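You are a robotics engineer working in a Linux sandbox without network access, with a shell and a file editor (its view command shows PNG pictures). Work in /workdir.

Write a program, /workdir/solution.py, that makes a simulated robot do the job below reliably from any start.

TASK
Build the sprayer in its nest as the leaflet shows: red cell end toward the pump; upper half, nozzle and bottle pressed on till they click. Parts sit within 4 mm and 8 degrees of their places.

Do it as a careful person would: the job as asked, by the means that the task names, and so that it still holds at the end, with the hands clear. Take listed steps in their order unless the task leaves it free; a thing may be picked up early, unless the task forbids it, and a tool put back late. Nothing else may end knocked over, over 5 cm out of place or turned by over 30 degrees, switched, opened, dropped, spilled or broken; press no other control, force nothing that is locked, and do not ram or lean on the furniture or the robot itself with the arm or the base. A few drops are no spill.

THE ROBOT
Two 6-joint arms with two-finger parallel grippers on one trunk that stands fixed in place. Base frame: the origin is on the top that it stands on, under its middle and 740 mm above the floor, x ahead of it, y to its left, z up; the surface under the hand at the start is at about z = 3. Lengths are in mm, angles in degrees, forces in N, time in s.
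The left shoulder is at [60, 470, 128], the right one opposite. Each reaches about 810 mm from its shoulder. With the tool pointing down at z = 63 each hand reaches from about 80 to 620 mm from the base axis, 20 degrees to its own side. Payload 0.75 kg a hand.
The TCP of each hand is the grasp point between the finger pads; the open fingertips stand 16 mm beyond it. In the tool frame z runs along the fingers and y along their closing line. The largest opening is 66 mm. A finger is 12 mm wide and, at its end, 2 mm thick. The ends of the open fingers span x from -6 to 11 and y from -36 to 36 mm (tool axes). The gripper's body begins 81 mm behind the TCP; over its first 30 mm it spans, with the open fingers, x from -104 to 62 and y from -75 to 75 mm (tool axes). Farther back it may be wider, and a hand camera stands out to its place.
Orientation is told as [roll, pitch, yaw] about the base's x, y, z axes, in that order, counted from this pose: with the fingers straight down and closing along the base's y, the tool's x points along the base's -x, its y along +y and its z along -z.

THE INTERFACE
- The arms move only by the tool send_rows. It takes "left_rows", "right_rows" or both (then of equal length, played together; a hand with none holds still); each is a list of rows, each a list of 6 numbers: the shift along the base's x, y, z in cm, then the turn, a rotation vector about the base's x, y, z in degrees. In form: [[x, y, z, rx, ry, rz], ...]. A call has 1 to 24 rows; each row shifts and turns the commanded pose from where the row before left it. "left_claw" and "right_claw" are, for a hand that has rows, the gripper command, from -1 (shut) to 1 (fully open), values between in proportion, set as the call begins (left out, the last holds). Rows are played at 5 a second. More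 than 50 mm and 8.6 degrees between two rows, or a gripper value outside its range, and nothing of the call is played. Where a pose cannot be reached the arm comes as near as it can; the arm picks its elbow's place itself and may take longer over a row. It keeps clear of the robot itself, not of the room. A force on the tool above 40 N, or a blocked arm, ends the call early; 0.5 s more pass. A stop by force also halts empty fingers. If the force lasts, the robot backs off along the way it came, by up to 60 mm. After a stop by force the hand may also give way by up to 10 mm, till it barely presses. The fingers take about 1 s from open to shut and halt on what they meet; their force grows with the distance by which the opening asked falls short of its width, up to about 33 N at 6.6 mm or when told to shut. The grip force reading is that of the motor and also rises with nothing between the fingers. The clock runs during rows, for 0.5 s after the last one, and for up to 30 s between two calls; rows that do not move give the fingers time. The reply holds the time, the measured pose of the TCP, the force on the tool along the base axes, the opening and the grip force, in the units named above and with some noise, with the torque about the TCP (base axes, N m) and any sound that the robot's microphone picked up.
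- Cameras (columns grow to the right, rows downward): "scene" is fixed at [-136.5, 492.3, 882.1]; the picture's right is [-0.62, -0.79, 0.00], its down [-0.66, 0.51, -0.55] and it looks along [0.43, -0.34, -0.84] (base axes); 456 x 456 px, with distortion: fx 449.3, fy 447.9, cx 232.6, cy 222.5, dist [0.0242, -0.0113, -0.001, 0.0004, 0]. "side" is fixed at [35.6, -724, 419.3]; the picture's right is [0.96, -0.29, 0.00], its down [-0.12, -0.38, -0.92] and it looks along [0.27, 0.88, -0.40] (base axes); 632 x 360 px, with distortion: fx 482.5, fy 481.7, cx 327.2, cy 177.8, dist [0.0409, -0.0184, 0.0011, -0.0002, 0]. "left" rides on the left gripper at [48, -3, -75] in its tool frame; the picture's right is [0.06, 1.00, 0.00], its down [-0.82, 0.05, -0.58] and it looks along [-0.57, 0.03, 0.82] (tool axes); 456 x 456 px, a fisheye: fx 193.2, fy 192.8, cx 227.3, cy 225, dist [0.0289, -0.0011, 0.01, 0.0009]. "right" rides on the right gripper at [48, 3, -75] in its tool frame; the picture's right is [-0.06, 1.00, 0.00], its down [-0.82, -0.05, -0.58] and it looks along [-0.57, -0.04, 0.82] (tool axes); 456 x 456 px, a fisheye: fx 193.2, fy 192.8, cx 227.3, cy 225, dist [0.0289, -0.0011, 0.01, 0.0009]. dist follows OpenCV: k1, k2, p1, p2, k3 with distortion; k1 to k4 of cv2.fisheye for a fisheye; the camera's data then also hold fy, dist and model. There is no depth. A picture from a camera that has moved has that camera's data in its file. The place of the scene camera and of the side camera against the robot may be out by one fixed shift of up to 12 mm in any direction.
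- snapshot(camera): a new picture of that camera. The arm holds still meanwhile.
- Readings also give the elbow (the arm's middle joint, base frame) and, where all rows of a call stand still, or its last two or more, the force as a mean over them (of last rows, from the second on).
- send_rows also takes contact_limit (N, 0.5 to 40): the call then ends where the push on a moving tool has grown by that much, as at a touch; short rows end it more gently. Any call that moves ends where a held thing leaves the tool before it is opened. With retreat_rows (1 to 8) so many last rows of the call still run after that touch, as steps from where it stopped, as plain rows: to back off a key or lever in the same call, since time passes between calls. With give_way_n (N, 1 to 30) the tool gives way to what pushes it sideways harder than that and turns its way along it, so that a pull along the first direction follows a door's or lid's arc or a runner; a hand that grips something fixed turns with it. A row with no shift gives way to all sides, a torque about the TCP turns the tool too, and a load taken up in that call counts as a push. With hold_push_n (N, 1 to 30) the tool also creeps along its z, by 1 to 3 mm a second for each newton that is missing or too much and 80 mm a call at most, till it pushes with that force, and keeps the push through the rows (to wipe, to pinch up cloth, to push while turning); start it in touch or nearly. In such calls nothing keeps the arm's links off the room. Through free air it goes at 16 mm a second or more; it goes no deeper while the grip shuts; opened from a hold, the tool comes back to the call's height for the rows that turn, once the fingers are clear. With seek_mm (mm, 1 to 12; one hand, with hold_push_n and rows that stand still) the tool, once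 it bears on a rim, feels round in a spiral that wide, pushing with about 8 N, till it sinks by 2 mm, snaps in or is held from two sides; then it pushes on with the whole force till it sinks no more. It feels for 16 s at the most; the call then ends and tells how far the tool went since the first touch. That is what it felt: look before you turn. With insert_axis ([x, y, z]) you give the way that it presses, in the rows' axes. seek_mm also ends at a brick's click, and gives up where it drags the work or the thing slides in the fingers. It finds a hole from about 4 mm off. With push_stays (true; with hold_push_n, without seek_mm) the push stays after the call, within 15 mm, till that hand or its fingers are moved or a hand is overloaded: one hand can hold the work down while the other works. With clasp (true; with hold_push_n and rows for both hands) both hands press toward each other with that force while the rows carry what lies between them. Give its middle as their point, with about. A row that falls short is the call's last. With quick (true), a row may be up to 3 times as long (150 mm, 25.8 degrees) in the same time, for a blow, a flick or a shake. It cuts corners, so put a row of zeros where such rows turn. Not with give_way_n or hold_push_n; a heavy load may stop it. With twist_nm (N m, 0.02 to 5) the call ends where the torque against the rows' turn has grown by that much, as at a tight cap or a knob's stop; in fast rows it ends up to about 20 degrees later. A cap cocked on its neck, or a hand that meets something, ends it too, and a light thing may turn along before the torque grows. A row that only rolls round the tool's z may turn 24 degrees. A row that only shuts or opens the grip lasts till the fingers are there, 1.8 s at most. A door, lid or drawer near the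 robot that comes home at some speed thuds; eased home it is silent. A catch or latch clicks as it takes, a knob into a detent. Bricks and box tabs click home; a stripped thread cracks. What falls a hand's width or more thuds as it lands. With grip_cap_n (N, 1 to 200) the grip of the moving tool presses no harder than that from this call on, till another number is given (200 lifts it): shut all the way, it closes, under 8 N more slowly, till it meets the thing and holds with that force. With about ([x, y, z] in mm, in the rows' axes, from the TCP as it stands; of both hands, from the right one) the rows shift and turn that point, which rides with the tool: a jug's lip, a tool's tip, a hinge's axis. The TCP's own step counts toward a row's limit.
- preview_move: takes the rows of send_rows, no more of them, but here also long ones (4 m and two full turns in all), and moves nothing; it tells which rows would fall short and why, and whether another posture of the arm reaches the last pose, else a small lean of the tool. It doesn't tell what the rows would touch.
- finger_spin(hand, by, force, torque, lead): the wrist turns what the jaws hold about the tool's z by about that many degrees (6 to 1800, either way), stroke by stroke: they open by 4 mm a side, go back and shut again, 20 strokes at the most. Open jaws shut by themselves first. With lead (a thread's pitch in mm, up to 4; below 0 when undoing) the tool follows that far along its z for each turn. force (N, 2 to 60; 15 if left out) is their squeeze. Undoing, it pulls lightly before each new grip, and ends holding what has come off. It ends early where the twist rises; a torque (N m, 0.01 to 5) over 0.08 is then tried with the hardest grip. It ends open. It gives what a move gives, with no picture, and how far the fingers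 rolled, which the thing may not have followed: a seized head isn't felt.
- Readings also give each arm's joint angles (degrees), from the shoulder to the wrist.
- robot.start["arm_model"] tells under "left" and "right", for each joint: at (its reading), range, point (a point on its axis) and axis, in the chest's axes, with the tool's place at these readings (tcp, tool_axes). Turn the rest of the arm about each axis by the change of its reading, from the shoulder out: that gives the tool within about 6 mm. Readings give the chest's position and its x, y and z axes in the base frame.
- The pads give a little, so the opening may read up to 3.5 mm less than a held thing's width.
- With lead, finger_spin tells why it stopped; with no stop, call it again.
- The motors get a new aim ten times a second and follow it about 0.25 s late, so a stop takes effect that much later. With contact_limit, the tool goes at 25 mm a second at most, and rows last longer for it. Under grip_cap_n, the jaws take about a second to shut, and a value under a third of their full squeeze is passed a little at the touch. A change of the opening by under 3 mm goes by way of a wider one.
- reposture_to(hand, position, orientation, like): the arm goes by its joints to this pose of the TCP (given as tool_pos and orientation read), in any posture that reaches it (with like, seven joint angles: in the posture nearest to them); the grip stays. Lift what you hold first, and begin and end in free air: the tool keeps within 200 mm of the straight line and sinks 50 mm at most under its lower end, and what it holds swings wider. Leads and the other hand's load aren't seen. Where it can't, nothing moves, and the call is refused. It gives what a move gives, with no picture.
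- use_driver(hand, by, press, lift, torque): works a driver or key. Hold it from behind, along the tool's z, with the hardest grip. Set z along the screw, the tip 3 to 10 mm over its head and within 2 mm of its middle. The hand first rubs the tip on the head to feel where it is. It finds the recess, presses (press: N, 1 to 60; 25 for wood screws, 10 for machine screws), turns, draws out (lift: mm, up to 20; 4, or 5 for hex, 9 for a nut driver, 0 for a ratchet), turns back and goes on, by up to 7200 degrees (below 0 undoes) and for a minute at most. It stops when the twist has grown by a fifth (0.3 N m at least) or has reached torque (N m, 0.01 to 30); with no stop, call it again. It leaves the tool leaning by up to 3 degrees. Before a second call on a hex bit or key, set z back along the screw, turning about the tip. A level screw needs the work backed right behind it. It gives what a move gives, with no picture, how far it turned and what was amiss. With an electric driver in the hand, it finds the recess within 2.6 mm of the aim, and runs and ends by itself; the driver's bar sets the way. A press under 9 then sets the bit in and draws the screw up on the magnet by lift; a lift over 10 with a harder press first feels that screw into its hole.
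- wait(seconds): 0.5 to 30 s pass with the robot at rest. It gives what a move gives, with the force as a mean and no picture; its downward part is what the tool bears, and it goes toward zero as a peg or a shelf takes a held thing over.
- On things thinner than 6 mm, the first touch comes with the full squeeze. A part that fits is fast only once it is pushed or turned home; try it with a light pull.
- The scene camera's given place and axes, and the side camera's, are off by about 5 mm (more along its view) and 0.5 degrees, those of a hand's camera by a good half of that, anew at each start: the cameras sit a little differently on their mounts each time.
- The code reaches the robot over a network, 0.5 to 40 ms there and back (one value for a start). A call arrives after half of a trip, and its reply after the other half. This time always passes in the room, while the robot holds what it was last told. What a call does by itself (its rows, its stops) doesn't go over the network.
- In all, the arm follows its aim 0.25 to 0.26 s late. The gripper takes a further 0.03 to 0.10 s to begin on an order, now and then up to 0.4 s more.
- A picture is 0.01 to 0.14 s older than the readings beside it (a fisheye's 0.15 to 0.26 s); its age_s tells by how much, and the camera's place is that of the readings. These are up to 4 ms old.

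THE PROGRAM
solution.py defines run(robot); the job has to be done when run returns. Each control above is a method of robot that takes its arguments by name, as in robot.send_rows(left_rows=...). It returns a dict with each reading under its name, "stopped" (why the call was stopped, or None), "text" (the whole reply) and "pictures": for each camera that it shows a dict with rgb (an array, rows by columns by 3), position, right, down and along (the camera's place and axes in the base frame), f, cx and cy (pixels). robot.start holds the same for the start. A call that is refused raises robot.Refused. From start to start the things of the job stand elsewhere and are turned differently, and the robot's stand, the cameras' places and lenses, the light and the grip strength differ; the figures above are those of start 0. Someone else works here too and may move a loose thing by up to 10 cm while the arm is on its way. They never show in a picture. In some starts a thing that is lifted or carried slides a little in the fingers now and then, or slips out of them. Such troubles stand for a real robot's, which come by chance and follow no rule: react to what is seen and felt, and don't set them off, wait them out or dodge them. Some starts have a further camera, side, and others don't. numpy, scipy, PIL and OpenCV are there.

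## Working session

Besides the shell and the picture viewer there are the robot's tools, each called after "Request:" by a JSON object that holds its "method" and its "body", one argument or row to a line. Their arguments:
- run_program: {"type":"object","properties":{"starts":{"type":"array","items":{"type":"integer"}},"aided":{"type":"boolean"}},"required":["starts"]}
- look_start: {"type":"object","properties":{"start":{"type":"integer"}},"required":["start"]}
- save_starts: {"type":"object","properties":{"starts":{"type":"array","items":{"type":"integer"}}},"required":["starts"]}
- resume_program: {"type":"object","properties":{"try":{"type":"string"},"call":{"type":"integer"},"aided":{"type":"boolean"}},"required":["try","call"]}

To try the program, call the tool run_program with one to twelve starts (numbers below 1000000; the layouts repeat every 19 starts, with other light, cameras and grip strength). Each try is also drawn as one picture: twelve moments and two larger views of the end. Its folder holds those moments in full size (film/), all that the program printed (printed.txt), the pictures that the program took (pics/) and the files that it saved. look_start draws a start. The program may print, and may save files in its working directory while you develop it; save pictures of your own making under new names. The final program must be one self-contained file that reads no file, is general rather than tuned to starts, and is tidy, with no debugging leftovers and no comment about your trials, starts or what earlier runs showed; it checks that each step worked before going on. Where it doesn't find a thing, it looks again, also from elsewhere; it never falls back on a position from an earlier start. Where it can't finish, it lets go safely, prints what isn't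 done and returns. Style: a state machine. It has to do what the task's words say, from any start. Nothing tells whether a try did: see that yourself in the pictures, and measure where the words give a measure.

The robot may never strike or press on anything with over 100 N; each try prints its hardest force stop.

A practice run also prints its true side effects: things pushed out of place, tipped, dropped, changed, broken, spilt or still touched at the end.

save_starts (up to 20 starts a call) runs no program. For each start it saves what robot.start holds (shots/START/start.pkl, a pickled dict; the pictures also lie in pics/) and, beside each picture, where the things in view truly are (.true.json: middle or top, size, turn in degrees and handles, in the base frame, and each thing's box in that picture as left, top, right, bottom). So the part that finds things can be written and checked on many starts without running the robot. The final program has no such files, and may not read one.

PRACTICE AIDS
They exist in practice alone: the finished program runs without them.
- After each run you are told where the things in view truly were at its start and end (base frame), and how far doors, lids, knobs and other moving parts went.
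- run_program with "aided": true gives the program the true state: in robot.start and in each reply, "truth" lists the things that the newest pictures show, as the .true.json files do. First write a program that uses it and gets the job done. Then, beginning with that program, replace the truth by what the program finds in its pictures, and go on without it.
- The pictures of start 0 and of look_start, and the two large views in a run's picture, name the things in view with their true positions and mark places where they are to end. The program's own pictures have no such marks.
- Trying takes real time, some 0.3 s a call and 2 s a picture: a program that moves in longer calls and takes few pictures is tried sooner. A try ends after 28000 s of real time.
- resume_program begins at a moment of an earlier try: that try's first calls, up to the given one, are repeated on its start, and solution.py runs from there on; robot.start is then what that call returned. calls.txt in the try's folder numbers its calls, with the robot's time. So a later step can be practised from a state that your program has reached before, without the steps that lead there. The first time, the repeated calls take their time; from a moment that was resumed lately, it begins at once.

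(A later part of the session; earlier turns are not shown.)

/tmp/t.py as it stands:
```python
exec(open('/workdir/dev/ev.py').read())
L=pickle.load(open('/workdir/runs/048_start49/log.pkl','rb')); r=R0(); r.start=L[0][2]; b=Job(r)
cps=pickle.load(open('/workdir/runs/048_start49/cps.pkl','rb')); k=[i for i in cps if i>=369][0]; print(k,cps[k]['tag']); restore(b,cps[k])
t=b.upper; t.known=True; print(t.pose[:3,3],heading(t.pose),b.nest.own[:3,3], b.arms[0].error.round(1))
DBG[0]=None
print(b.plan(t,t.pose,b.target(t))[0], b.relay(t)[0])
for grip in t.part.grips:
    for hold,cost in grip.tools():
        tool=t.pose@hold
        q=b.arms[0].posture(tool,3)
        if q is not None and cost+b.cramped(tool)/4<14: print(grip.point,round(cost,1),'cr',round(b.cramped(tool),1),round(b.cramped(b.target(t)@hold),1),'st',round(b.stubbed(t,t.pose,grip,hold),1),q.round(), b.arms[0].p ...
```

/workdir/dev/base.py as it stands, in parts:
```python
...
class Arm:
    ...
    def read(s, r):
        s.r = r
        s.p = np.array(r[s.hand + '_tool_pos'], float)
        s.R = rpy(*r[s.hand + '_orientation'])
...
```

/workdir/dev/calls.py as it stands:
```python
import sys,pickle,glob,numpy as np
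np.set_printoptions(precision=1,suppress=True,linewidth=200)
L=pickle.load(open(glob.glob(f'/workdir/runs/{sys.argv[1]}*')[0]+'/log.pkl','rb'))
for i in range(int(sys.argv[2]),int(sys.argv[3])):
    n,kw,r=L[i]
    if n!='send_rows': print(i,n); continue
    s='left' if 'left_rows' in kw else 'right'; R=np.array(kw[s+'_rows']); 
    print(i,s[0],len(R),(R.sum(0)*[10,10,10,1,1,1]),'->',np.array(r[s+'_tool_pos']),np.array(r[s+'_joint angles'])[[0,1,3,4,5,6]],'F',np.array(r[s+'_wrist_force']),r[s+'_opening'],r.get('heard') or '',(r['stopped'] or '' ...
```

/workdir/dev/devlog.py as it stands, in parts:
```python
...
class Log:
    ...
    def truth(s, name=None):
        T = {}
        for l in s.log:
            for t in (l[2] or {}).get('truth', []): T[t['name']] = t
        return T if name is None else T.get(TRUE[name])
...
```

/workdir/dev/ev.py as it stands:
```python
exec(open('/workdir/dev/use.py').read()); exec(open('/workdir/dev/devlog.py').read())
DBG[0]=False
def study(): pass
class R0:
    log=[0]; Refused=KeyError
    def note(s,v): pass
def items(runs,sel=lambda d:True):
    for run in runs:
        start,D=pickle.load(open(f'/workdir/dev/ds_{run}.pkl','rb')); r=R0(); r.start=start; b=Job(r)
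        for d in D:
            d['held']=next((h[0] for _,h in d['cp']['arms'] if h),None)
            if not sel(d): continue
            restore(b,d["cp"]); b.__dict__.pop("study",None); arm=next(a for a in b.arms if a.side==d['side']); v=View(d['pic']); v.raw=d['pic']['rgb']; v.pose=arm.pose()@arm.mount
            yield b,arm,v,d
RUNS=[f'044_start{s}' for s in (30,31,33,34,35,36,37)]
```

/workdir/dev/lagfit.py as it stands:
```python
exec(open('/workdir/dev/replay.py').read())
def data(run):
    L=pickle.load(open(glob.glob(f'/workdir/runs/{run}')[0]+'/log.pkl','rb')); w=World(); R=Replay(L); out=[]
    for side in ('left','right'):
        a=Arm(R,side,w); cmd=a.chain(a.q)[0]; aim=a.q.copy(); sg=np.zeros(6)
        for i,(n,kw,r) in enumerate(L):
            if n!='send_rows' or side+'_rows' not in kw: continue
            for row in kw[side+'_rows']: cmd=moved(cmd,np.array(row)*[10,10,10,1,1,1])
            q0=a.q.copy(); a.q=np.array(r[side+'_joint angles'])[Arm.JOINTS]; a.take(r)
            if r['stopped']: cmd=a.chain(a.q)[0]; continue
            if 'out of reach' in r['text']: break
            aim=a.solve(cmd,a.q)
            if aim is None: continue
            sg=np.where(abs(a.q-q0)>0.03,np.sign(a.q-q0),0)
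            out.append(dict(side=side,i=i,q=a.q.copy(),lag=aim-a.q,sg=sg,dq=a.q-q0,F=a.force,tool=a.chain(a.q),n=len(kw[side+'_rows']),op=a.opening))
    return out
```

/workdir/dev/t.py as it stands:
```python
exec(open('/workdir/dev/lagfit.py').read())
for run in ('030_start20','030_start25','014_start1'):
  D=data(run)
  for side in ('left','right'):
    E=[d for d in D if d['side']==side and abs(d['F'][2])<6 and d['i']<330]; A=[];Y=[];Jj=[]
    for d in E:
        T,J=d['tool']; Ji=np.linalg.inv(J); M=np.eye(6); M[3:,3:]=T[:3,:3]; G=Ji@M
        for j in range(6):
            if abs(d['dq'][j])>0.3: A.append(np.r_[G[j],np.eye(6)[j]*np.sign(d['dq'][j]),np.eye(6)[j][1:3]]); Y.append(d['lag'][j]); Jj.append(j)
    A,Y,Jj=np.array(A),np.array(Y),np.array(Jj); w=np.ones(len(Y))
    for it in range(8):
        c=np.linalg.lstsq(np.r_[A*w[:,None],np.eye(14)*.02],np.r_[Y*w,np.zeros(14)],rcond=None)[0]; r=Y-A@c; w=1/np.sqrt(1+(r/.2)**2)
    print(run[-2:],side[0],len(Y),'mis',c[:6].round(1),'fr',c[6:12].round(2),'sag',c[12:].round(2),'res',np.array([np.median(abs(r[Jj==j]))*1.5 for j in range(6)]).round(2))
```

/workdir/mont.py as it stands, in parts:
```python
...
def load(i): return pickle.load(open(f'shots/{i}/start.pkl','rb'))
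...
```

```bash
cd /workdir && cat dev/plantest.py; sed -i 's/if q is not None and cost+b.cramped(tool)\/4<14: print(/q=b.arms[0].posture(tool,0) if q is None else q\n        if q is not None: print(b.arms[0].posture(tool,3) is not None, /' /tmp/t.py; python /tmp/t.py | cut -c1-160
```

```text
from use import *
TR=pickle.load(open('truth.pkl','rb'))
NAMES={'lower half':'lower housing half','upper half':'upper housing half','cell':'purple battery cell','pump':'sprayer pump'}
def true_pose(name,x):
    c=np.array(x['centre'],float); yaw=x['yaw']
    if 'half' in name: return frame((c[0],c[1],20.6 if 'lower' in name else 0),(0,0,yaw+90))@frame((58.5,0,0))@spin(y=-2.45 if 'lower' in name else 0)
    if name=='cell': return frame(c,(0,0,yaw+90))
    if name=='pump': return frame(c,(0,0,yaw))@frame((-17,0,0))
def clear(M,nest):
    P=carry(inv(nest)@M,HAND); Q=carry(M,HAND)
    return Q[:,2].min()>40 and not((P[:,0]>160+.5*P[:,2])&(P[:,1]<160)&(P[:,1]>-410)&(P[:,0]<405)).any() and norm(Q[:,:2]).min()>60
if __name__=='__main__':
  for s in range(19):
    S=pickle.load(open(f'../shots/{s}/start.pkl','rb')); w=World(); A=[Arm(Fake(S),h,w) for h in ('left','right')]
    d=TR[s]; off=((np.array(d['sprayer bottle']['centre'][:2])-[239,-322])/50).round()*50; nest=frame((285+off[0],-20+off[1],0)); o=[]
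    for n,p in PARTS.items():
        src=nest@TRAY_BESIDE_NEST@p.stock if p.stock is not None else true_pose(n,d[NAMES[n]]); dst=nest@HOUSING_IN_NEST@p.seat
        C=sorted([(c,gi,ai,M) for gi,g in enumerate(p.grips) for M,c in g.tools() for ai in (0,1)],key=lambda x:x[:3]); r='--'; can=set()
        for c,gi,ai,M in C:
            ok=[clear(x@M,nest) and A[ai].posture(x@M,2) is not None for x in (src,dst)]
            if all(ok): r='LR'[ai]+f'g{gi}t{np.degrees(np.arccos(-M[2,2])):.0f}'; break
            if ok[0]: can.add('pick'+'LR'[ai])
            if ok[1]: can.add('put'+'LR'[ai])
        o.append(n[:4]+':'+(r if r!='--' else str(sorted(can))))
    print(s,off,*o)
369 recover
[484.17 234.66   0.82] -178.70306775698796 [287.54  29.24   0.  ] [-1.4 -0.2  0.4  3.3 -0.4  0.7  0.2  0.5 -0.7 -0.1  0.2 -0.1]
12 12
True [-84.   13.7   7. ] 0.5 cr 62.6 0 st 0 [  28.   50.   50.   -3.   79. -156.] True [65.79 28.94 83.64 -3.5  67.57 61.13]
True [-84.   13.7   7. ] 1.5 cr 62.1 0 st 0 [  29.   42.   66.   -8.   63. -153.] True [62.02 32.61 78.04  5.31 74.99 54.61]
False [-84.   13.7   7. ] 1.5 cr 63.3 0 st 0 [  26.   65.   23.    1.  102. -157.] False [ 69.85  26.3   88.71 -13.94  61.46  69.97]
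True [-84.   13.7   7. ] 2.5 cr 61.6 0 st 0 [  31.   37.   78.  -16.   48. -146.] True [58.65 37.15 71.97 12.86 83.18 50.17]
True [-84.   13.7   7. ] 3.5 cr 57.7 0 st 0 [  33.   33.   88.  -30.   35. -132.] True [55.72 42.44 65.48 19.67 91.73 47.56]
True [-84.   13.7   7. ] 4.3 cr 99.3 19.7 st 0 [  34.   32.   95.  -49.   27. -113.] True [53.72 47.12 60.   24.9  98.63 46.68]
True [-84.   13.7   7. ] 5.0 cr 151.1 71.5 st 0 [ 36.  32. 100. -74.  24. -88.] True [ 52.22  51.51  55.01  29.53 104.62  46.76]
True [-84.   13.7   7. ] 0.5 cr 63.0 0 st 0 [27. 52. 47. -3. 81. 24.] True [  66.44   28.43   84.52   -3.58   67.17 -118.18]
True [-84.   13.7   7. ] 1.5 cr 62.4 0 st 0 [29. 43. 64. -8. 64. 27.] True [  62.62   31.93   79.      5.3    74.58 -124.84]
True [-84.   13.7   7. ] 2.5 cr 61.9 0 st 0 [ 31.  38.  76. -16.  49.  34.] True [  59.17   36.34   73.01   12.91   82.77 -129.4 ]
True [-84.   13.7   7. ] 3.5 cr 61.3 0 st 0 [ 33.  34.  87. -29.  36.  46.] True [  56.17   41.52   66.58   19.75   91.34 -132.12]
True [-84.   13.7   7. ] 4.3 cr 52.9 0 st 0 [ 34.  32.  94. -47.  28.  65.] True [  54.11   46.12   61.16   24.98   98.27 -133.08]
True [-84.   13.7   7. ] 5.0 cr 49.5 0 st 0 [ 35.  32.  99. -71.  25.  90.] True [  52.55   50.45   56.21   29.61  104.27 -133.06]
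True [-108.    14.9    7. ] 1.3 cr 63.3 0 st 0 [  27.   58.   36.   -3.   87. -157.] True [68.42 27.01 86.93 -3.5  66.23 63.77]
True [-108.    14.9    7. ] 2.3 cr 62.8 0 st 0 [  28.   47.   57.   -8.   67. -154.] True [64.46 30.32 82.02  5.63 72.97 56.68]
True [-108.    14.9    7. ] 3.3 cr 62.3 0 st 0 [  30.   41.   71.  -15.   51. -148.] True [60.9  34.5  76.72 13.44 80.56 51.63]
True [-108.    14.9    7. ] 4.3 cr 61.7 0 st 0 [  31.   37.   82.  -27.   37. -136.] True [57.82 39.4  71.11 20.36 88.57 48.35]
True [-108.    14.9    7. ] 5.1 cr 99.5 19.7 st 0 [  33.   35.   89.  -44.   28. -119.] True [55.7  43.72 66.46 25.56 95.06 46.87]
True [-108.    14.9    7. ] 5.8 cr 151.3 71.5 st 0 [ 34.  34.  94. -68.  24. -95.] True [ 54.12  47.75  62.29  30.04 100.69  46.33]
True [-108.    14.9    7. ] 1.3 cr 64.3 0 st 0 [26. 61. 30. -3. 89. 23.] True [  69.1    26.55   87.7    -3.59   65.88 -115.51]
True [-108.    14.9    7. ] 2.3 cr 63.1 0 st 0 [28. 49. 54. -8. 69. 25.] True [  65.09   29.7    82.86    5.62   72.62 -122.73]
True [-108.    14.9    7. ] 3.3 cr 62.6 0 st 0 [ 29.  42.  69. -15.  52.  31.] True [  61.46   33.75   77.62   13.49   80.22 -127.9 ]
True [-108.    14.9    7. ] 4.3 cr 62.0 0 st 0 [ 31.  37.  80. -26.  38.  43.] True [  58.29   38.54   72.06   20.45   88.25 -131.27]
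True [-108.    14.9    7. ] 5.1 cr 61.6 0 st 0 [ 33.  35.  87. -43.  29.  59.] True [  56.11   42.8    67.43   25.66   94.77 -132.82]
True [-108.    14.9    7. ] 5.8 cr 61.3 0 st 0 [ 34.  35.  93. -66.  25.  82.] True [  54.47   46.78   63.28   30.14  100.43 -133.41]
True [-66.   74.3   7. ] 0.0 cr 89.2 0 st 0 [  34.   55.   41.   -3.   84. -150.] True [60.13 21.18 96.55 -3.5  62.4  55.3 ]
True [-66.   74.3   7. ] 1.0 cr 84.4 0 st 0 [  36.   46.   59.   -9.   67. -146.] True [56.26 25.11 90.87  4.89 70.51 48.12]
True [-66.   74.3   7. ] 2.0 cr 83.7 0 st 0 [  38.   40.   71.  -18.   52. -139.] True [52.86 29.85 84.9  11.71 79.24 43.24]
True [-66.   74.3   7. ] 3.0 cr 64.9 0 st 0 [  40.   37.   82.  -31.   40. -126.] True [49.97 35.22 78.72 17.57 88.2  40.17]
True [-66.   74.3   7. ] 3.8 cr 99.1 19.7 st 0 [  42.   35.   88.  -48.   33. -109.] True [48.03 39.86 73.71 21.91 95.36 38.8 ]
True [-66.   74.3   7. ] 4.5 cr 150.9 71.5 st 0 [ 43.  35.  93. -67.  31. -89.] True [ 46.58  44.09  69.32  25.65 101.52  38.31]
True [-66.   74.3   7. ] 0.0 cr 107.3 0 st 0 [33. 57. 37. -3. 86. 29.] True [  60.81   20.62   97.46   -3.59   62.02 -123.98]
True [-66.   74.3   7. ] 1.0 cr 106.7 0 st 0 [35. 47. 56. -9. 68. 33.] True [  56.87   24.4    91.83    4.9    70.13 -131.32]
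True [-66.   74.3   7. ] 2.0 cr 92.8 0 st 0 [ 37.  41.  70. -17.  53.  40.] True [  53.39   29.02   85.9    11.79   78.89 -136.33]
True [-66.   74.3   7. ] 3.0 cr 89.5 0 st 0 [ 40.  37.  80. -30.  41.  53.] True [  50.41   34.29   79.75   17.68   87.9  -139.49]
True [-66.   74.3   7. ] 3.8 cr 72.8 0 st 0 [ 41.  36.  87. -47.  34.  69.] True [  48.4    38.88   74.75   22.03   95.09 -140.92]
True [-66.   74.3   7. ] 4.5 cr 54.5 0 st 0 [ 43.  35.  92. -66.  31.  88.] True [  46.9    43.08   70.36   25.77  101.29 -141.45]
False [-88.    75.53   7.  ] 0.7 cr 111.2 0 st 0 [  33.   66.   20.   -3.   94. -151.] False [62.65 19.21 99.71 -3.51 61.23 57.82]
True [-88.    75.53   7.  ] 1.7 cr 93.6 0 st 0 [  34.   51.   49.   -9.   71. -148.] True [58.54 22.88 94.57  5.24 68.77 50.05]
True [-88.    75.53   7.  ] 2.7 cr 84.5 0 st 0 [  36.   44.   64.  -17.   55. -141.] True [54.93 27.37 89.17 12.33 77.02 44.59]
True [-88.    75.53   7.  ] 3.7 cr 83.8 0 st 0 [  38.   40.   76.  -29.   42. -129.] True [51.86 32.5  83.61 18.32 85.57 40.98]
True [-88.    75.53   7.  ] 4.5 cr 99.3 19.7 st 0 [  40.   38.   83.  -45.   34. -114.] True [49.79 36.93 79.13 22.68 92.42 39.16]
True [-88.    75.53   7.  ] 5.2 cr 151.1 71.5 st 0 [ 41.  38.  88. -64.  31. -95.] True [48.25 40.98 75.24 26.35 98.33 38.25]
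True [-88.    75.53   7.  ] 1.7 cr 107.5 0 st 0 [34. 53. 46. -9. 73. 31.] True [  59.19   22.21   95.44    5.25   68.43 -129.35]
True [-88.    75.53   7.  ] 2.7 cr 106.8 0 st 0 [ 36.  45.  62. -16.  56.  38.] True [  55.49   26.58   90.07   12.4    76.72 -134.93]
True [-88.    75.53   7.  ] 3.7 cr 93.0 0 st 0 [ 38.  41.  74. -28.  43.  49.] True [  52.33   31.61   84.54   18.44   85.32 -138.64]
True [-88.    75.53   7.  ] 4.5 cr 89.6 0 st 0 [ 40.  39.  81. -44.  35.  64.] True [  50.18   35.99   80.06   22.81   92.21 -140.51]
True [-88.    75.53   7.  ] 5.2 cr 76.6 0 st 0 [ 41.  38.  87. -62.  31.  83.] True [  48.59   40.01   76.16   26.48   98.16 -141.46]
True [-110.     76.76    7.  ] 2.5 cr 115.7 0 st 0 [  33.   58.   36.   -9.   77. -150.] True [60.96 20.81 97.93  5.6  67.16 52.11]
True [-110.     76.76    7.  ] 3.5 cr 99.3 0 st 0 [  35.   49.   56.  -16.   59. -144.] True [57.13 25.07 93.06 12.97 74.95 46.07]
True [-110.     76.76    7.  ] 4.5 cr 84.8 0 st 0 [  37.   44.   69.  -27.   45. -133.] True [53.86 29.98 88.06 19.15 83.11 41.91]
True [-110.     76.76    7.  ] 5.3 cr 99.5 19.7 st 0 [  39.   41.   77.  -42.   36. -119.] True [51.66 34.26 84.04 23.55 89.68 39.66]
True [-110.     76.76    7.  ] 6.0 cr 151.3 71.5 st 0 [  40.   40.   82.  -60.   31. -101.] True [50.02 38.17 80.56 27.19 95.37 38.36]
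True [-110.     76.76    7.  ] 2.5 cr 125.0 0 st 0 [33. 60. 31. -8. 80. 30.] True [  61.64   20.18   98.72    5.61   66.87 -127.24]
True [-110.     76.76    7.  ] 3.5 cr 107.8 0 st 0 [ 35.  50.  53. -15.  60.  35.] True [  57.72   24.31   93.88   13.05   74.69 -133.4 ]
True [-110.     76.76    7.  ] 4.5 cr 106.9 0 st 0 [ 37.  44.  67. -26.  46.  46.] True [  54.36   29.13   88.89   19.27   82.89 -137.67]
True [-110.     76.76    7.  ] 5.3 cr 98.5 0 st 0 [ 38.  42.  75. -40.  36.  60.] True [  52.08   33.35   84.87   23.68   89.51 -139.97]
True [-110.     76.76    7.  ] 6.0 cr 89.8 0 st 0 [ 40.  41.  81. -58.  31.  77.] True [  50.38   37.23   81.37   27.33   95.25 -141.31]
True [-142.3   40.     7. ] 6.5 cr 68.0 0 st 0 [ 18.  61.  34.  26.  76. -78.] True [ 75.45  40.67  68.25 -11.29 100.22 164.44]
True [-142.3   40.     7. ] 7.3 cr 67.0 0 st 0 [ 16.  59.  41.  35.  72. -85.] True [ 76.13  47.15  59.34 -13.14 110.46 164.17]
True [-142.3   40.     7. ] 8.0 cr 66.3 0 st 0 [ 14.  59.  46.  44.  70. -91.] True [ 76.63  53.25  50.93 -15.04 119.56 163.35]
False [-142.3   40.     7. ] 5.5 cr 68.4 0 st 0 [ 21.  67.  20.  15.  86. 110.] False [ 74.6   34.37  77.03  -9.05  88.09 -15.89]
True [-142.3   40.     7. ] 6.5 cr 67.3 0 st 0 [ 18.  60.  36.  26.  76. 101.] True [ 75.6   41.97  66.46 -11.24 100.82 -15.48]
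True [-142.3   40.     7. ] 7.3 cr 101.3 19.7 st 0 [15. 59. 43. 35. 72. 94.] True [ 76.26  48.55  57.42 -13.11 111.08 -15.81]
True [-142.3   40.     7. ] 8.0 cr 153.0 71.5 st 0 [14. 59. 46. 44. 70. 88.] True None
```

View /workdir/runs/048_start49/film/00_0s.png

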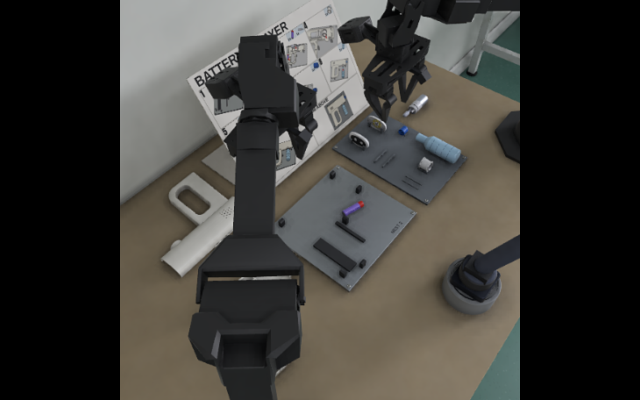

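```bash
cd /workdir && python - <<'E'
import pickle,numpy as np
TR=pickle.load(open('dev/truth.pkl','rb'))
print(TR[11].keys())
for s in range(19):
    d=TR[s]; off=((np.array(d['sprayer bottle']['centre'][:2])-[239,-322])/50).round()*50; n=np.array([285,-20])+off
    print(s,n,[(k[:5],(np.array(d[k]['centre'][:2])-n).round(),d[k]['yaw']) for k in d if 'half' in k or 'leaf' in k or 'pump' in k or 'cell' in k])
E
cat > /tmp/t.py <<'E'
exec(open('/workdir/dev/ev.py').read())
L=pickle.load(open('/workdir/runs/048_start49/log.pkl','rb'))
ims=[L[0][2]['pictures']['scene']['rgb'],L[0][2]['pictures']['left']['rgb'],L[54][2]['pictures']['left']['rgb']]
print(L[0][2]['pictures'].keys())
cv2.imwrite('/workdir/v.png',np.hstack([ims[0]]+[i[::-1,::-1] for i in ims[1:]])[:,:,::-1])
E
python /tmp/t.py
```

```text
dict_keys(['lower housing half', 'sprayer pump', 'purple battery cell', 'flanged bottle collar', 'black-keyed switch panel', 'muzzle plate', 'upper housing half', 'spray nozzle', 'sprayer bottle', 'sprayer leaflet'])
0 [285.  30.] [('lower', array([-125.,  237.]), -68.0), ('spray', array([  85., -140.]), -8.0), ('purpl', array([24., 19.]), -113.0), ('upper', array([160., 357.]), -85.0), ('spray', array([ 267., -135.]), -88.0)]
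1 [285. -20.] [('lower', array([-143.,  206.]), -64.0), ('spray', array([-189., -155.]), 114.0), ('purpl', array([  18., -453.]), -128.0), ('upper', array([185., 419.]), 76.0), ('spray', array([275., -70.]), -92.0)]
2 [285. -20.] [('lower', array([-107.,  286.]), -66.0), ('spray', array([-161., -103.]), 116.0), ('purpl', array([ 14., 119.]), 109.0), ('upper', array([206., 374.]), 136.0), ('spray', array([ 289., -158.]), -92.0)]
3 [185. -20.] [('lower', array([ 22., 268.]), -96.0), ('spray', array([ -31., -152.]), 110.0), ('purpl', array([  91., -386.]), -86.0), ('upper', array([263., 321.]), 175.0), ('spray', array([ 283., -109.]), -93.0)]
4 [235. -20.] [('lower', array([-99., 252.]), -82.0), ('spray', array([-99.,  12.]), 155.0), ('purpl', array([  5., -34.]), 10.0), ('upper', array([154., 274.]), -8.0), ('spray', array([ 278., -166.]), -87.0)]
5 [335.  30.] [('lower', array([ 32., 264.]), -101.0), ('spray', array([ 35., -52.]), 140.0), ('purpl', array([-108., -407.]), 74.0), ('upper', array([309., 273.]), 29.0), ('spray', array([ 299., -100.]), -90.0)]
6 [285. -20.] [('lower', array([-113.,  258.]), -101.0), ('spray', array([-143.,  -63.]), -90.0), ('purpl', array([-18., -55.]), -67.0), ('upper', array([208., 332.]), -157.0), ('spray', array([292., -79.]), -91.0)]
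7 [185. -20.] [('lower', array([-81., 258.]), -85.0), ('spray', array([126.,  77.]), 91.0), ('purpl', array([ 70., 115.]), 41.0), ('upper', array([235., 314.]), -71.0), ('spray', array([ 270., -145.]), -90.0)]
8 [285. -20.] [('lower', array([-82., 270.]), -105.0), ('spray', array([-42., -63.]), -33.0), ('purpl', array([-71.,  37.]), 146.0), ('upper', array([212., 328.]), 134.0), ('spray', array([284., -71.]), -87.0)]
9 [135.  30.] [('lower', array([-114.,  221.]), -69.0), ('spray', array([  14., -136.]), 28.0), ('purpl', array([-15., -23.]), 76.0), ('upper', array([216., 375.]), -139.0), ('spray', array([ 289., -128.]), -90.0)]
10 [285. -20.] [('lower', array([-122.,  270.]), -59.0), ('spray', array([  60., -409.]), 30.0), ('purpl', array([  52., -148.]), -40.0), ('upper', array([197., 356.]), 66.0), ('spray', array([ 274., -192.]), -84.0)]
11 [285.  30.] [('lower', array([-26., 247.]), -96.0), ('spray', array([  75., -399.]), 90.0), ('purpl', array([  1., -37.]), 163.0), ('upper', array([259., 205.]), 91.0), ('spray', array([ 272., -137.]), -91.0)]
12 [335. -20.] [('lower', array([ 10., 270.]), -55.0), ('spray', array([-236.,  -88.]), -34.0), ('purpl', array([-42., -67.]), 179.0), ('upper', array([276., 278.]), 81.0), ('spray', array([280., -88.]), -93.0)]
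13 [185. -20.] [('lower', array([-10., 216.]), -53.0), ('spray', array([-66., -29.]), -68.0), ('purpl', array([-13.,  53.]), 86.0), ('upper', array([252., 404.]), 104.0), ('spray', array([ 269., -119.]), -85.0)]
14 [235.  30.] [('lower', array([-16., 287.]), -98.0), ('spray', array([  32., -126.]), -116.0), ('purpl', array([ -54., -392.]), -112.0), ('upper', array([233., 300.]), 22.0), ('spray', array([263., -56.]), -87.0)]
15 [235.  30.] [('lower', array([-94., 230.]), -71.0), ('spray', array([ -35., -107.]), 127.0), ('purpl', array([  32., -387.]), -45.0), ('upper', array([269., 283.]), 22.0), ('spray', array([ 284., -126.]), -86.0)]
16 [235.  30.] [('lower', array([-13., 222.]), -76.0), ('spray', array([  34., -222.]), 89.0), ('purpl', array([ 109., -142.]), -134.0), ('upper', array([244., 333.]), 97.0), ('spray', array([ 286., -106.]), -89.0)]
17 [335.  30.] [('lower', array([-58., 292.]), -112.0), ('spray', array([22., 37.]), 143.0), ('purpl', array([ 105., -159.]), -79.0), ('upper', array([192., 336.]), -89.0), ('spray', array([ 275., -104.]), -86.0)]
18 [335. -70.] [('lower', array([-21., 290.]), -117.0), ('spray', array([  89., -412.]), -145.0), ('purpl', array([-117., -169.]), 59.0), ('upper', array([255., 419.]), -153.0), ('spray', array([ 270., -132.]), -88.0)]
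dict_keys(['scene', 'right', 'left', 'side'])
```

View /workdir/v.png

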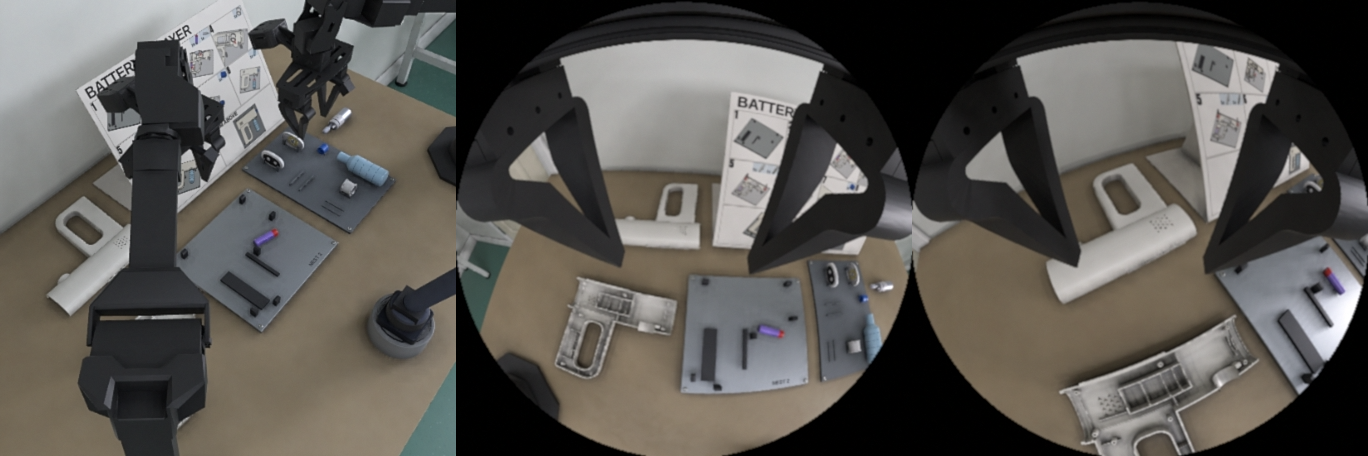

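```bash
cd /workdir && python - <<'E'
import pickle,numpy as np
TR=pickle.load(open('dev/truth.pkl','rb'))
for s in (0,11,14,10): print(TR[s]['sprayer leaflet'])
print(TR[11]['upper housing half'])
E
```

```text
{'name': 'sprayer leaflet', 'centre': [552.0, -105.0, 133.0], 'size': [420.0, 193.0, 265.0], 'yaw': -88.0, 'tilt': 0, 'foot_top_z': [0.0, 265.0], 'box': [31, 206, 189, 398]}
{'name': 'sprayer leaflet', 'centre': [557.0, -107.0, 133.0], 'size': [420.0, 193.0, 265.0], 'yaw': -91.0, 'tilt': 0, 'foot_top_z': [0.0, 265.0], 'box': [33, 193, 208, 374]}
{'name': 'sprayer leaflet', 'centre': [498.0, -26.0, 133.0], 'size': [420.0, 193.0, 265.0], 'yaw': -87.0, 'tilt': 0, 'foot_top_z': [0.0, 265.0], 'box': [39, 174, 263, 410]}
{'name': 'sprayer leaflet', 'centre': [559.0, -212.0, 133.0], 'size': [420.0, 193.0, 265.0], 'yaw': -84.0, 'tilt': 0, 'foot_top_z': [0.0, 265.0], 'box': [1, 234, 179, 375]}
{'name': 'upper housing half', 'centre': [544.0, 235.0, 10.0], 'size': [200.0, 181.0, 20.0], 'yaw': 91.0, 'tilt': 0, 'foot_top_z': [0.0, 20.0], 'box': [216, 209, 293, 277]}
```

```bash
cd /workdir && for s in 48 49 50 52 53 56 58 59 60; do echo "== $s"; awk '/^STATE/{st=$2" "$3} /felt/{printf "%s:%s,%s  ", substr(st,6,4), $2,$3} /STATE close/{c=1} c&&/offset upper/{printf "\n  up %s", substr($0,21,32)} /STATE (push|press)/{c=0} /SETBACK/{printf "\n  %s\n", $0}' runs/048_start$s/dbg.txt | uniq | head -12 | cut -c1-150; echo; tail -1 runs/048_start$s/dbg.txt; done
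```

```text
== 48
coll:3.05,-0.45  coll:-0.0,3.05  muzz:1.94,-0.09  muzz:2.07,-0.13  muzz:0.15,1.92  swit:0.37,-3.07  
  up  [ 0.5  0.6  6.  -0.6 -1.2  0. ]
  up  [ 0.  -0.4  6.4 -0.7 -1.5 -0.1]

END calls 535 real 693 cpu 41
== 49

  SETBACK the pump is not where it was
coll:0.41,2.19  muzz:2.01,-0.16  muzz:0.04,1.95  swit:2.39,-5.09  swit:0.09,2.3  
  SETBACK the upper half lies where no hand can take it

  SETBACK the upper half lies where no hand can take it

  SETBACK the upper half lies where no hand can take it

  SETBACK the upper half lies where no hand can take it

  SETBACK the upper half lies where no hand can take it

END calls 404 real 816 cpu 244
== 50
coll:-0.27,2.87  muzz:1.63,0.22  muzz:-0.33,1.97  swit:0.04,-2.74  
  up  [ 0.1  0.8  6.  -0.4 -2.  -0.4]
  up  [ 1.3  2.3  4.4  0.4 -1.5  0.5]

END calls 513 real 645 cpu 32
== 52

  SETBACK the lower half has swung in the fingers
coll:-0.27,2.87  muzz:1.95,-0.1  muzz:1.95,-0.0  muzz:0.02,1.94  swit:2.73,-5.43  swit:0.45,2.28  

END calls 536 real 760 cpu 125
== 53
coll:-0.45,3.05  muzz:0.04,1.81  swit:0.54,-3.24  
  up  [ 0.7  0.5  3.6 -1.  -0.5  0.1]
  SETBACK the nozzle is not where it was

END calls 477 real 634 cpu 41
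== 56
coll:-0.41,3.01  muzz:-0.19,2.04  swit:0.14,-2.84  
  up  [ 0.2  0.7  3.5 -0.5 -2.   0.4]

END calls 509 real 681 cpu 48
== 58
coll:-0.27,2.87  muzz:2.17,-0.32  muzz:0.03,2.15  swit:-2.93,0.23  
  up  [-0.4 -0.6  6.5 -0.5 -1.7 -0.2]

END calls 466 real 610 cpu 36
== 59
coll:-0.48,3.08  muzz:0.08,1.77  swit:0.14,-2.84  

END calls 428 real 559 cpu 28
== 60

  SETBACK the cell does not lie in its seat
coll:-0.25,2.85  muzz:-0.0,1.85  swit:0.45,-3.15  
  up  [ 0.2 -0.2  5.3  0.3 -1.7 -0.2]
  SETBACK the right arm was stopped: out of reach

  SETBACK the right arm was stopped: out of reach

END calls 547 real 707 cpu 38
```

```bash
cd /workdir && awk '/STATE slot switch/{f=1} f{print; n++} n>17{exit}' runs/048_start58/dbg.txt | cut -c1-150; echo; grep -B3 -A8 "SETBACK the pump" runs/048_start49/dbg.txt | grep -v "upper half\|plan" | cut -c1-150; echo;  grep -B5 -A22 "SETBACK the nozzle" runs/048_start53/dbg.txt | cut -c1-150; echo; grep -B8 -A3 "SETBACK" runs/048_start60/dbg.txt | cut -c1-190
```

```text
STATE slot switch panel call 243
   look 245 r nest 0.75/0.13 lower half 0.69/0.46 switch panel 0.88/0.67
   look 248 r nest 0.55/0.13 lower half 0.67/0.31 switch panel 0.91/0.67
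   settle 9 [ -0.    0.2 -12.8  -0.5   0.2   0.6]
   touch 19.8 F -0.6 0.78 lag 0.9
   look 270 r nest 0.54/0.12 lower half 0.69/0.39 switch panel 0.71/0.65
   settle 2 [ 0.5  0.3  0.3  0.4 -0.1  0.1]
   touch 9.9 F -0.2 6.09 lag 1.3
   look 279 r nest 0.46/0.11 lower half 0.62/0.28 switch panel 1.00/0.30
   felt -2.93 0.23
   offset switch panel [ 1.4 -1.  -0.7 -0.7 -0.4 -0. ] T [343, 74, 28] -1 88 [11, 45]
STATE release switch panel call 279
STATE check switch panel call 283
   look 284 r nest 0.48/0.16 lower half 0.65/0.52 switch panel 0.92/0.55
   offset switch panel [ 0.  -0.8  0.1 -0.2  0.  -0.2] T [343, 74, 28] -1 89 [11, 45]
STATE choose switch panel call 284
STATE inspect upper half call 284
   look 286 r nest 0.93/0.40 lower half 0.82/0.81 cell 1.00/1.00 pump 0.92/1.00 collar 0.89/0.95 muzzle plate 0.83/0.52

STATE fetch pump call 113
   look 115 l pump 0.00/1.00
SETBACK the pump is not where it was
STATE recover pump call 115
STATE choose pump call 117
STATE find pump call 117
   look 119 l nest 0.94/0.17 lower half 0.25/0.17
   guess 119 pump 0.63 [358. 150.  11.] -10 0.31/0.97 mark -0.1
   guess 119 pump 0.63 [358. 151.  11.] 164 0.19/0.99 mark -0.0
   guess 119 pump 0.59 [370. 133.  19.] -90 0.42/0.88 mark -0.0
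   guess 119 pump 0.59 [371. 135.  18.] 88 0.36/0.92 mark -0.0

   touch 6.7 F 1.5 18.66 lag 2.3
STATE choose upper half call 372
STATE fetch nozzle call 372
   plan nozzle 3.0 right [ 0 -1  0] 7 lean 17
   look 375 r nest 0.97/0.19 nozzle 0.00/1.00
SETBACK the nozzle is not where it was
STATE recover nozzle call 375
STATE choose nozzle call 377
STATE find nozzle call 377
   look 380 r nest 0.85/0.51
   guess 380 nozzle 0.92 [ 292. -213.   15.] -23 0.91/1.00 mark 2.0
STATE choose nozzle call 380
STATE fetch nozzle call 380
   plan nozzle 2.0 right [ 0 -1  0] 7 lean 17
   look 383 r nest 1.00/0.40 nozzle 1.00/1.00
   look 385 r nest 1.00/0.35 nozzle 0.99/1.00
   settle 1 [ 0.2 -0.3  1.7 -0.7  0.2 -0.2]
   settle 1 [ 0.  -1.2  0.1 -0.4  0.3 -0.2]
   gripped nozzle 16.4 [-1.9  0.6 -0.2 -0.  -0.6  0.2]
   look 392 r nest 0.99/0.38 nozzle 0.93/0.59
STATE push nozzle call 392
   look 394 r nest 1.00/0.32 lower half 0.72/0.40 nozzle 0.93/0.60
   look 396 r nest 0.99/0.29 lower half 0.80/0.36 nozzle 0.98/0.60
   settle 1 [-1.  -0.4  0.4  0.1 -0.3  0.2]
   look 399 r nest 1.00/0.27 lower half 0.78/0.36 nozzle 0.98/0.63
   settle 8 [0.4 0.6 0.6 0.4 0.2 0.1]
   offset nozzle [ -0.3 -19.7  -0.4  -0.4  -0.   -0.1] T [293, -99, 29] -3 91 [17, 41]
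   push [ -1.7 -15.9  -0.5  -0.1   0.    0.4] [-3.6 -4.1  0. ]

   widened cell 0 [0.73 1.  ] [0.97 1.  ]
   look 154 l nest 0.77/0.54 lower half 0.75/0.86 cell 0.97/1.00
   offset cell [-2.   0.8  4.7  0.   3.6  2.6] T [143, 62, 27] -90 9 [16, 37]
   look 156 l nest 0.89/0.38 lower half 0.73/0.88 cell 0.83/1.00
   offset cell [-2.3  0.4  4.1  0.   5.9  1.4] T [143, 62, 27] -90 9 [16, 37]
   widened cell 0 [0.71 1.  ] [1. 1.]
   look 158 l nest 0.79/0.38 lower half 0.82/0.78 cell 1.00/1.00
   offset cell [-1.4  0.9  5.7 -0.   9.8 -0.3] T [143, 62, 27] -90 9 [16, 37]
SETBACK the cell does not lie in its seat
STATE recover cell call 158
STATE choose cell call 160
STATE fetch cell call 160
--
STATE check nozzle call 464
STATE choose nozzle call 464
STATE fetch bottle call 464
   plan bottle 4.3 right [-5  0  0] 9.0 lean 0
   look 467 r nest 0.91/0.48 bottle 1.00/1.00
   look 469 r nest 0.96/0.45 bottle 1.00/1.00
   settle 1 [ 1.  -0.7  1.2  0.  -0.   0.2]
CUT right None ["right hand out of reach, approached as far as the arm can: row 6 (row 6: the arm would meet the robot's body; short by 4.0 mm and 0.0 degrees)"]
SETBACK the right arm was stopped: out of reach
STATE recover bottle call 473
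STATE choose bottle call 477
STATE fetch bottle call 477
   plan bottle 4.6 right [-5  0  0] 9.0 lean 10
   look 479 r nest 0.89/0.49 bottle 1.00/1.00
   look 481 r nest 0.97/0.47 bottle 1.00/1.00
   settle 1 [ 0.1  0.5  1.7  0.4 -0.1 -0.1]
CUT right None ["right hand out of reach, approached as far as the arm can: row 1 (row 1: the arm would meet the robot's body; short by 3.0 mm and 1.0 degrees)"]
SETBACK the right arm was stopped: out of reach
STATE recover bottle call 486
STATE choose bottle call 490
STATE fetch bottle call 490
```

```bash
cd /workdir && python dev/calls.py 048_start58 246 271 | cut -c1-170; grep -h "settle" runs/04[68]_start*/dbg.txt | tr -d '[]' | awk '{z=$5; if (z<-4||z>4) print}' | head -30
```

```text
246 r 3 [  5.5   0.8 -10.2   0.3  -0.2  -0.4] -> [336.4  78.1  65.9] [ 74.1  53.1  43.6 -36.8  76.2  80.7] F [ -3.3 -10.6   0.5] 4.8  
247 r 9 [-3.6 14.7 -6.7 -0.1  0.2  0.4] -> [336.9  92.4  58.8] [ 74.6  59.1  33.4 -36.5  80.   78.6] F [ -2.7 -13.8   0.2] 4.8  
248 snapshot
249 r 2 [ 0.2  1.3  0.2  0.7 -0.1 -0.3] -> [336.  94.  59.] [ 74.7  59.2  33.1 -36.5  79.8  79. ] F [-1.7 -4.1  1.2] 4.8  
250 r 2 [ 1.8 -0.5  1.4 -0.2 -0.6  0. ] -> [336.4  94.   55. ] [ 74.7  59.2  34.  -36.8  79.   79. ] F [-2.1 -7.5 -1.9] 4.8  
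251 r 2 [-0.  -2.  16.2  1.  -0.4 -0.4] -> [336.3  91.3  60.8] [ 74.7  58.   35.2 -37.   79.1  79.5] F [ 4.1 17.1 -1.3] 4.8  
252 r 2 [  0.2   0.9 -18.5  -1.4   0.3   0.3] -> [337.1  90.7  58.7] [ 74.6  58.3  35.2 -37.1  79.1  79.5] F [ -3.5 -12.3   0.7] 4.8  
253 r 2 [-0.3  5.1 -0.2  1.5  0.1  0.4] -> [337.7  96.5  58.6] [ 74.6  58.3  35.2 -37.   77.5  80. ] F [0.4 3.6 1.3] 4.8  
254 r 2 [-1.2 -4.6 17.2  0.4 -0.1 -0. ] -> [336.7  92.8  58.5] [ 74.6  58.1  35.4 -36.7  78.5  79.1] F [ 3.9 15.3 -1.9] 4.8  
255 r 2 [ 1.2  4.5 10.1  1.4 -0.5  0.3] -> [337.8  97.6  70.1] [ 74.6  57.9  33.8 -36.6  78.4  78.7] F [ 1.9  6.9 -2.1] 4.8  
256 r 2 [ -1.6  -8.2 -34.1  -4.3   1.1  -0.9] -> [336.2  90.1  51.7] [ 74.6  59.2  34.4 -36.6  79.6  78.8] F [ -2.7 -10.5  -0.3] 4.8  
257 r 2 [ 1.2  4.4  9.1  1.5 -0.4 -0. ] -> [337.2  92.5  49.3] [ 74.5  59.3  34.7 -36.7  78.6  79.4] F [ 2.6  8.  -0.6] 4.8  
258 r 2 [ 0.5  1.9 27.3  2.4 -0.7  0. ] -> [337.5  93.2  72.1] [ 74.5  57.1  34.9 -36.8  79.   79.5] F [ 4.  15.2 -0.6] 4.8  
259 r 3 [-0.1 -0.3 -6.2 -0.6  0.1 -0. ] -> [338.6  94.3  74.9] [ 74.5  57.1  34.4 -36.8  79.   79.2] F [-2.1 -5.7 -1.4] 4.8  
260 r 3 [-0.  -0.2 -2.9 -0.3  0.1 -0. ] -> [338.7  94.8  75.2] [ 74.5  57.1  34.4 -36.8  78.8  79.4] F [0.9 5.6 1.4] 4.8  
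261 r 3 [-0.1 -0.2 -2.9 -0.3  0.1  0. ] -> [338.6  94.4  75.4] [ 74.5  57.1  34.3 -36.8  79.   79.3] F [-2.6 -8.   0.3] 4.8  
262 r 3 [-0.1 -0.2 -2.9 -0.3  0.1 -0. ] -> [338.6  94.4  75.1] [ 74.5  57.1  34.4 -36.8  79.   79.4] F [-0.2  0.7  1.8] 4.8  
263 r 3 [-0.1 -0.2 -2.9 -0.3  0.1  0. ] -> [338.7  93.8  70. ] [ 74.5  58.1  33.5 -36.8  79.6  79. ] F [-1.3 -4.1  1.4] 4.8  
264 r 3 [-0.1 -0.2 -2.9 -0.3  0.1 -0. ] -> [338.7  93.9  69.8] [ 74.5  58.1  33.5 -36.8  79.6  79.1] F [-1.2 -4.   1.2] 4.8  
265 r 3 [-0.1 -0.2 -2.9 -0.3  0.1  0. ] -> [338.2  93.8  65.2] [ 74.5  58.1  34.3 -36.8  79.   79.7] F [ 0.5 -1.1  1.4] 4.8  
266 r 3 [-0.1 -0.3 -2.9 -0.3  0.1  0. ] -> [337.1  94.   61.5] [ 74.7  59.3  32.6 -36.8  80.1  79.2] F [-1.7 -9.   0.5] 4.8  
267 r 3 [-0.1 -0.3 -2.9 -0.3  0.1 -0. ] -> [337.   94.1  58.6] [ 74.7  59.3  33.1 -36.8  79.7  79.4] F [0.6 1.7 1.7] 4.8  
268 r 3 [-0.1 -0.3 -2.9 -0.3  0.1 -0. ] -> [336.4  92.8  52.2] [ 74.7  59.3  34.3 -36.8  79.1  79.8] F [1.3 5.3 0.7] 4.8  
269 r 10 [  3.  -15.5  25.2   1.7  -0.5   0.6] -> [337.9  77.7  64.3] [ 74.1  52.7  45.  -37.4  75.   81.4] F [ 3.2 15.4 -1.5] 4.8  
270 snapshot
   settle 4 -0.1 -0.3 -4.4  0.7 -1.7  0.1
   settle 3  3.8 -2.3 -5.5 -0.4 -0.3 -0. 
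   settle 2 -0.7 -0.2  4.2 -0.1  0.5 -0. 
   settle 0 -4.7  0.8 -5.6 -0.   6.1  1.2
   settle 9 0.9 3.3 4.1 0.2 0.5 0.1
   settle 9  -0.    0.2 -12.8  -0.5   0.2   0.6
```

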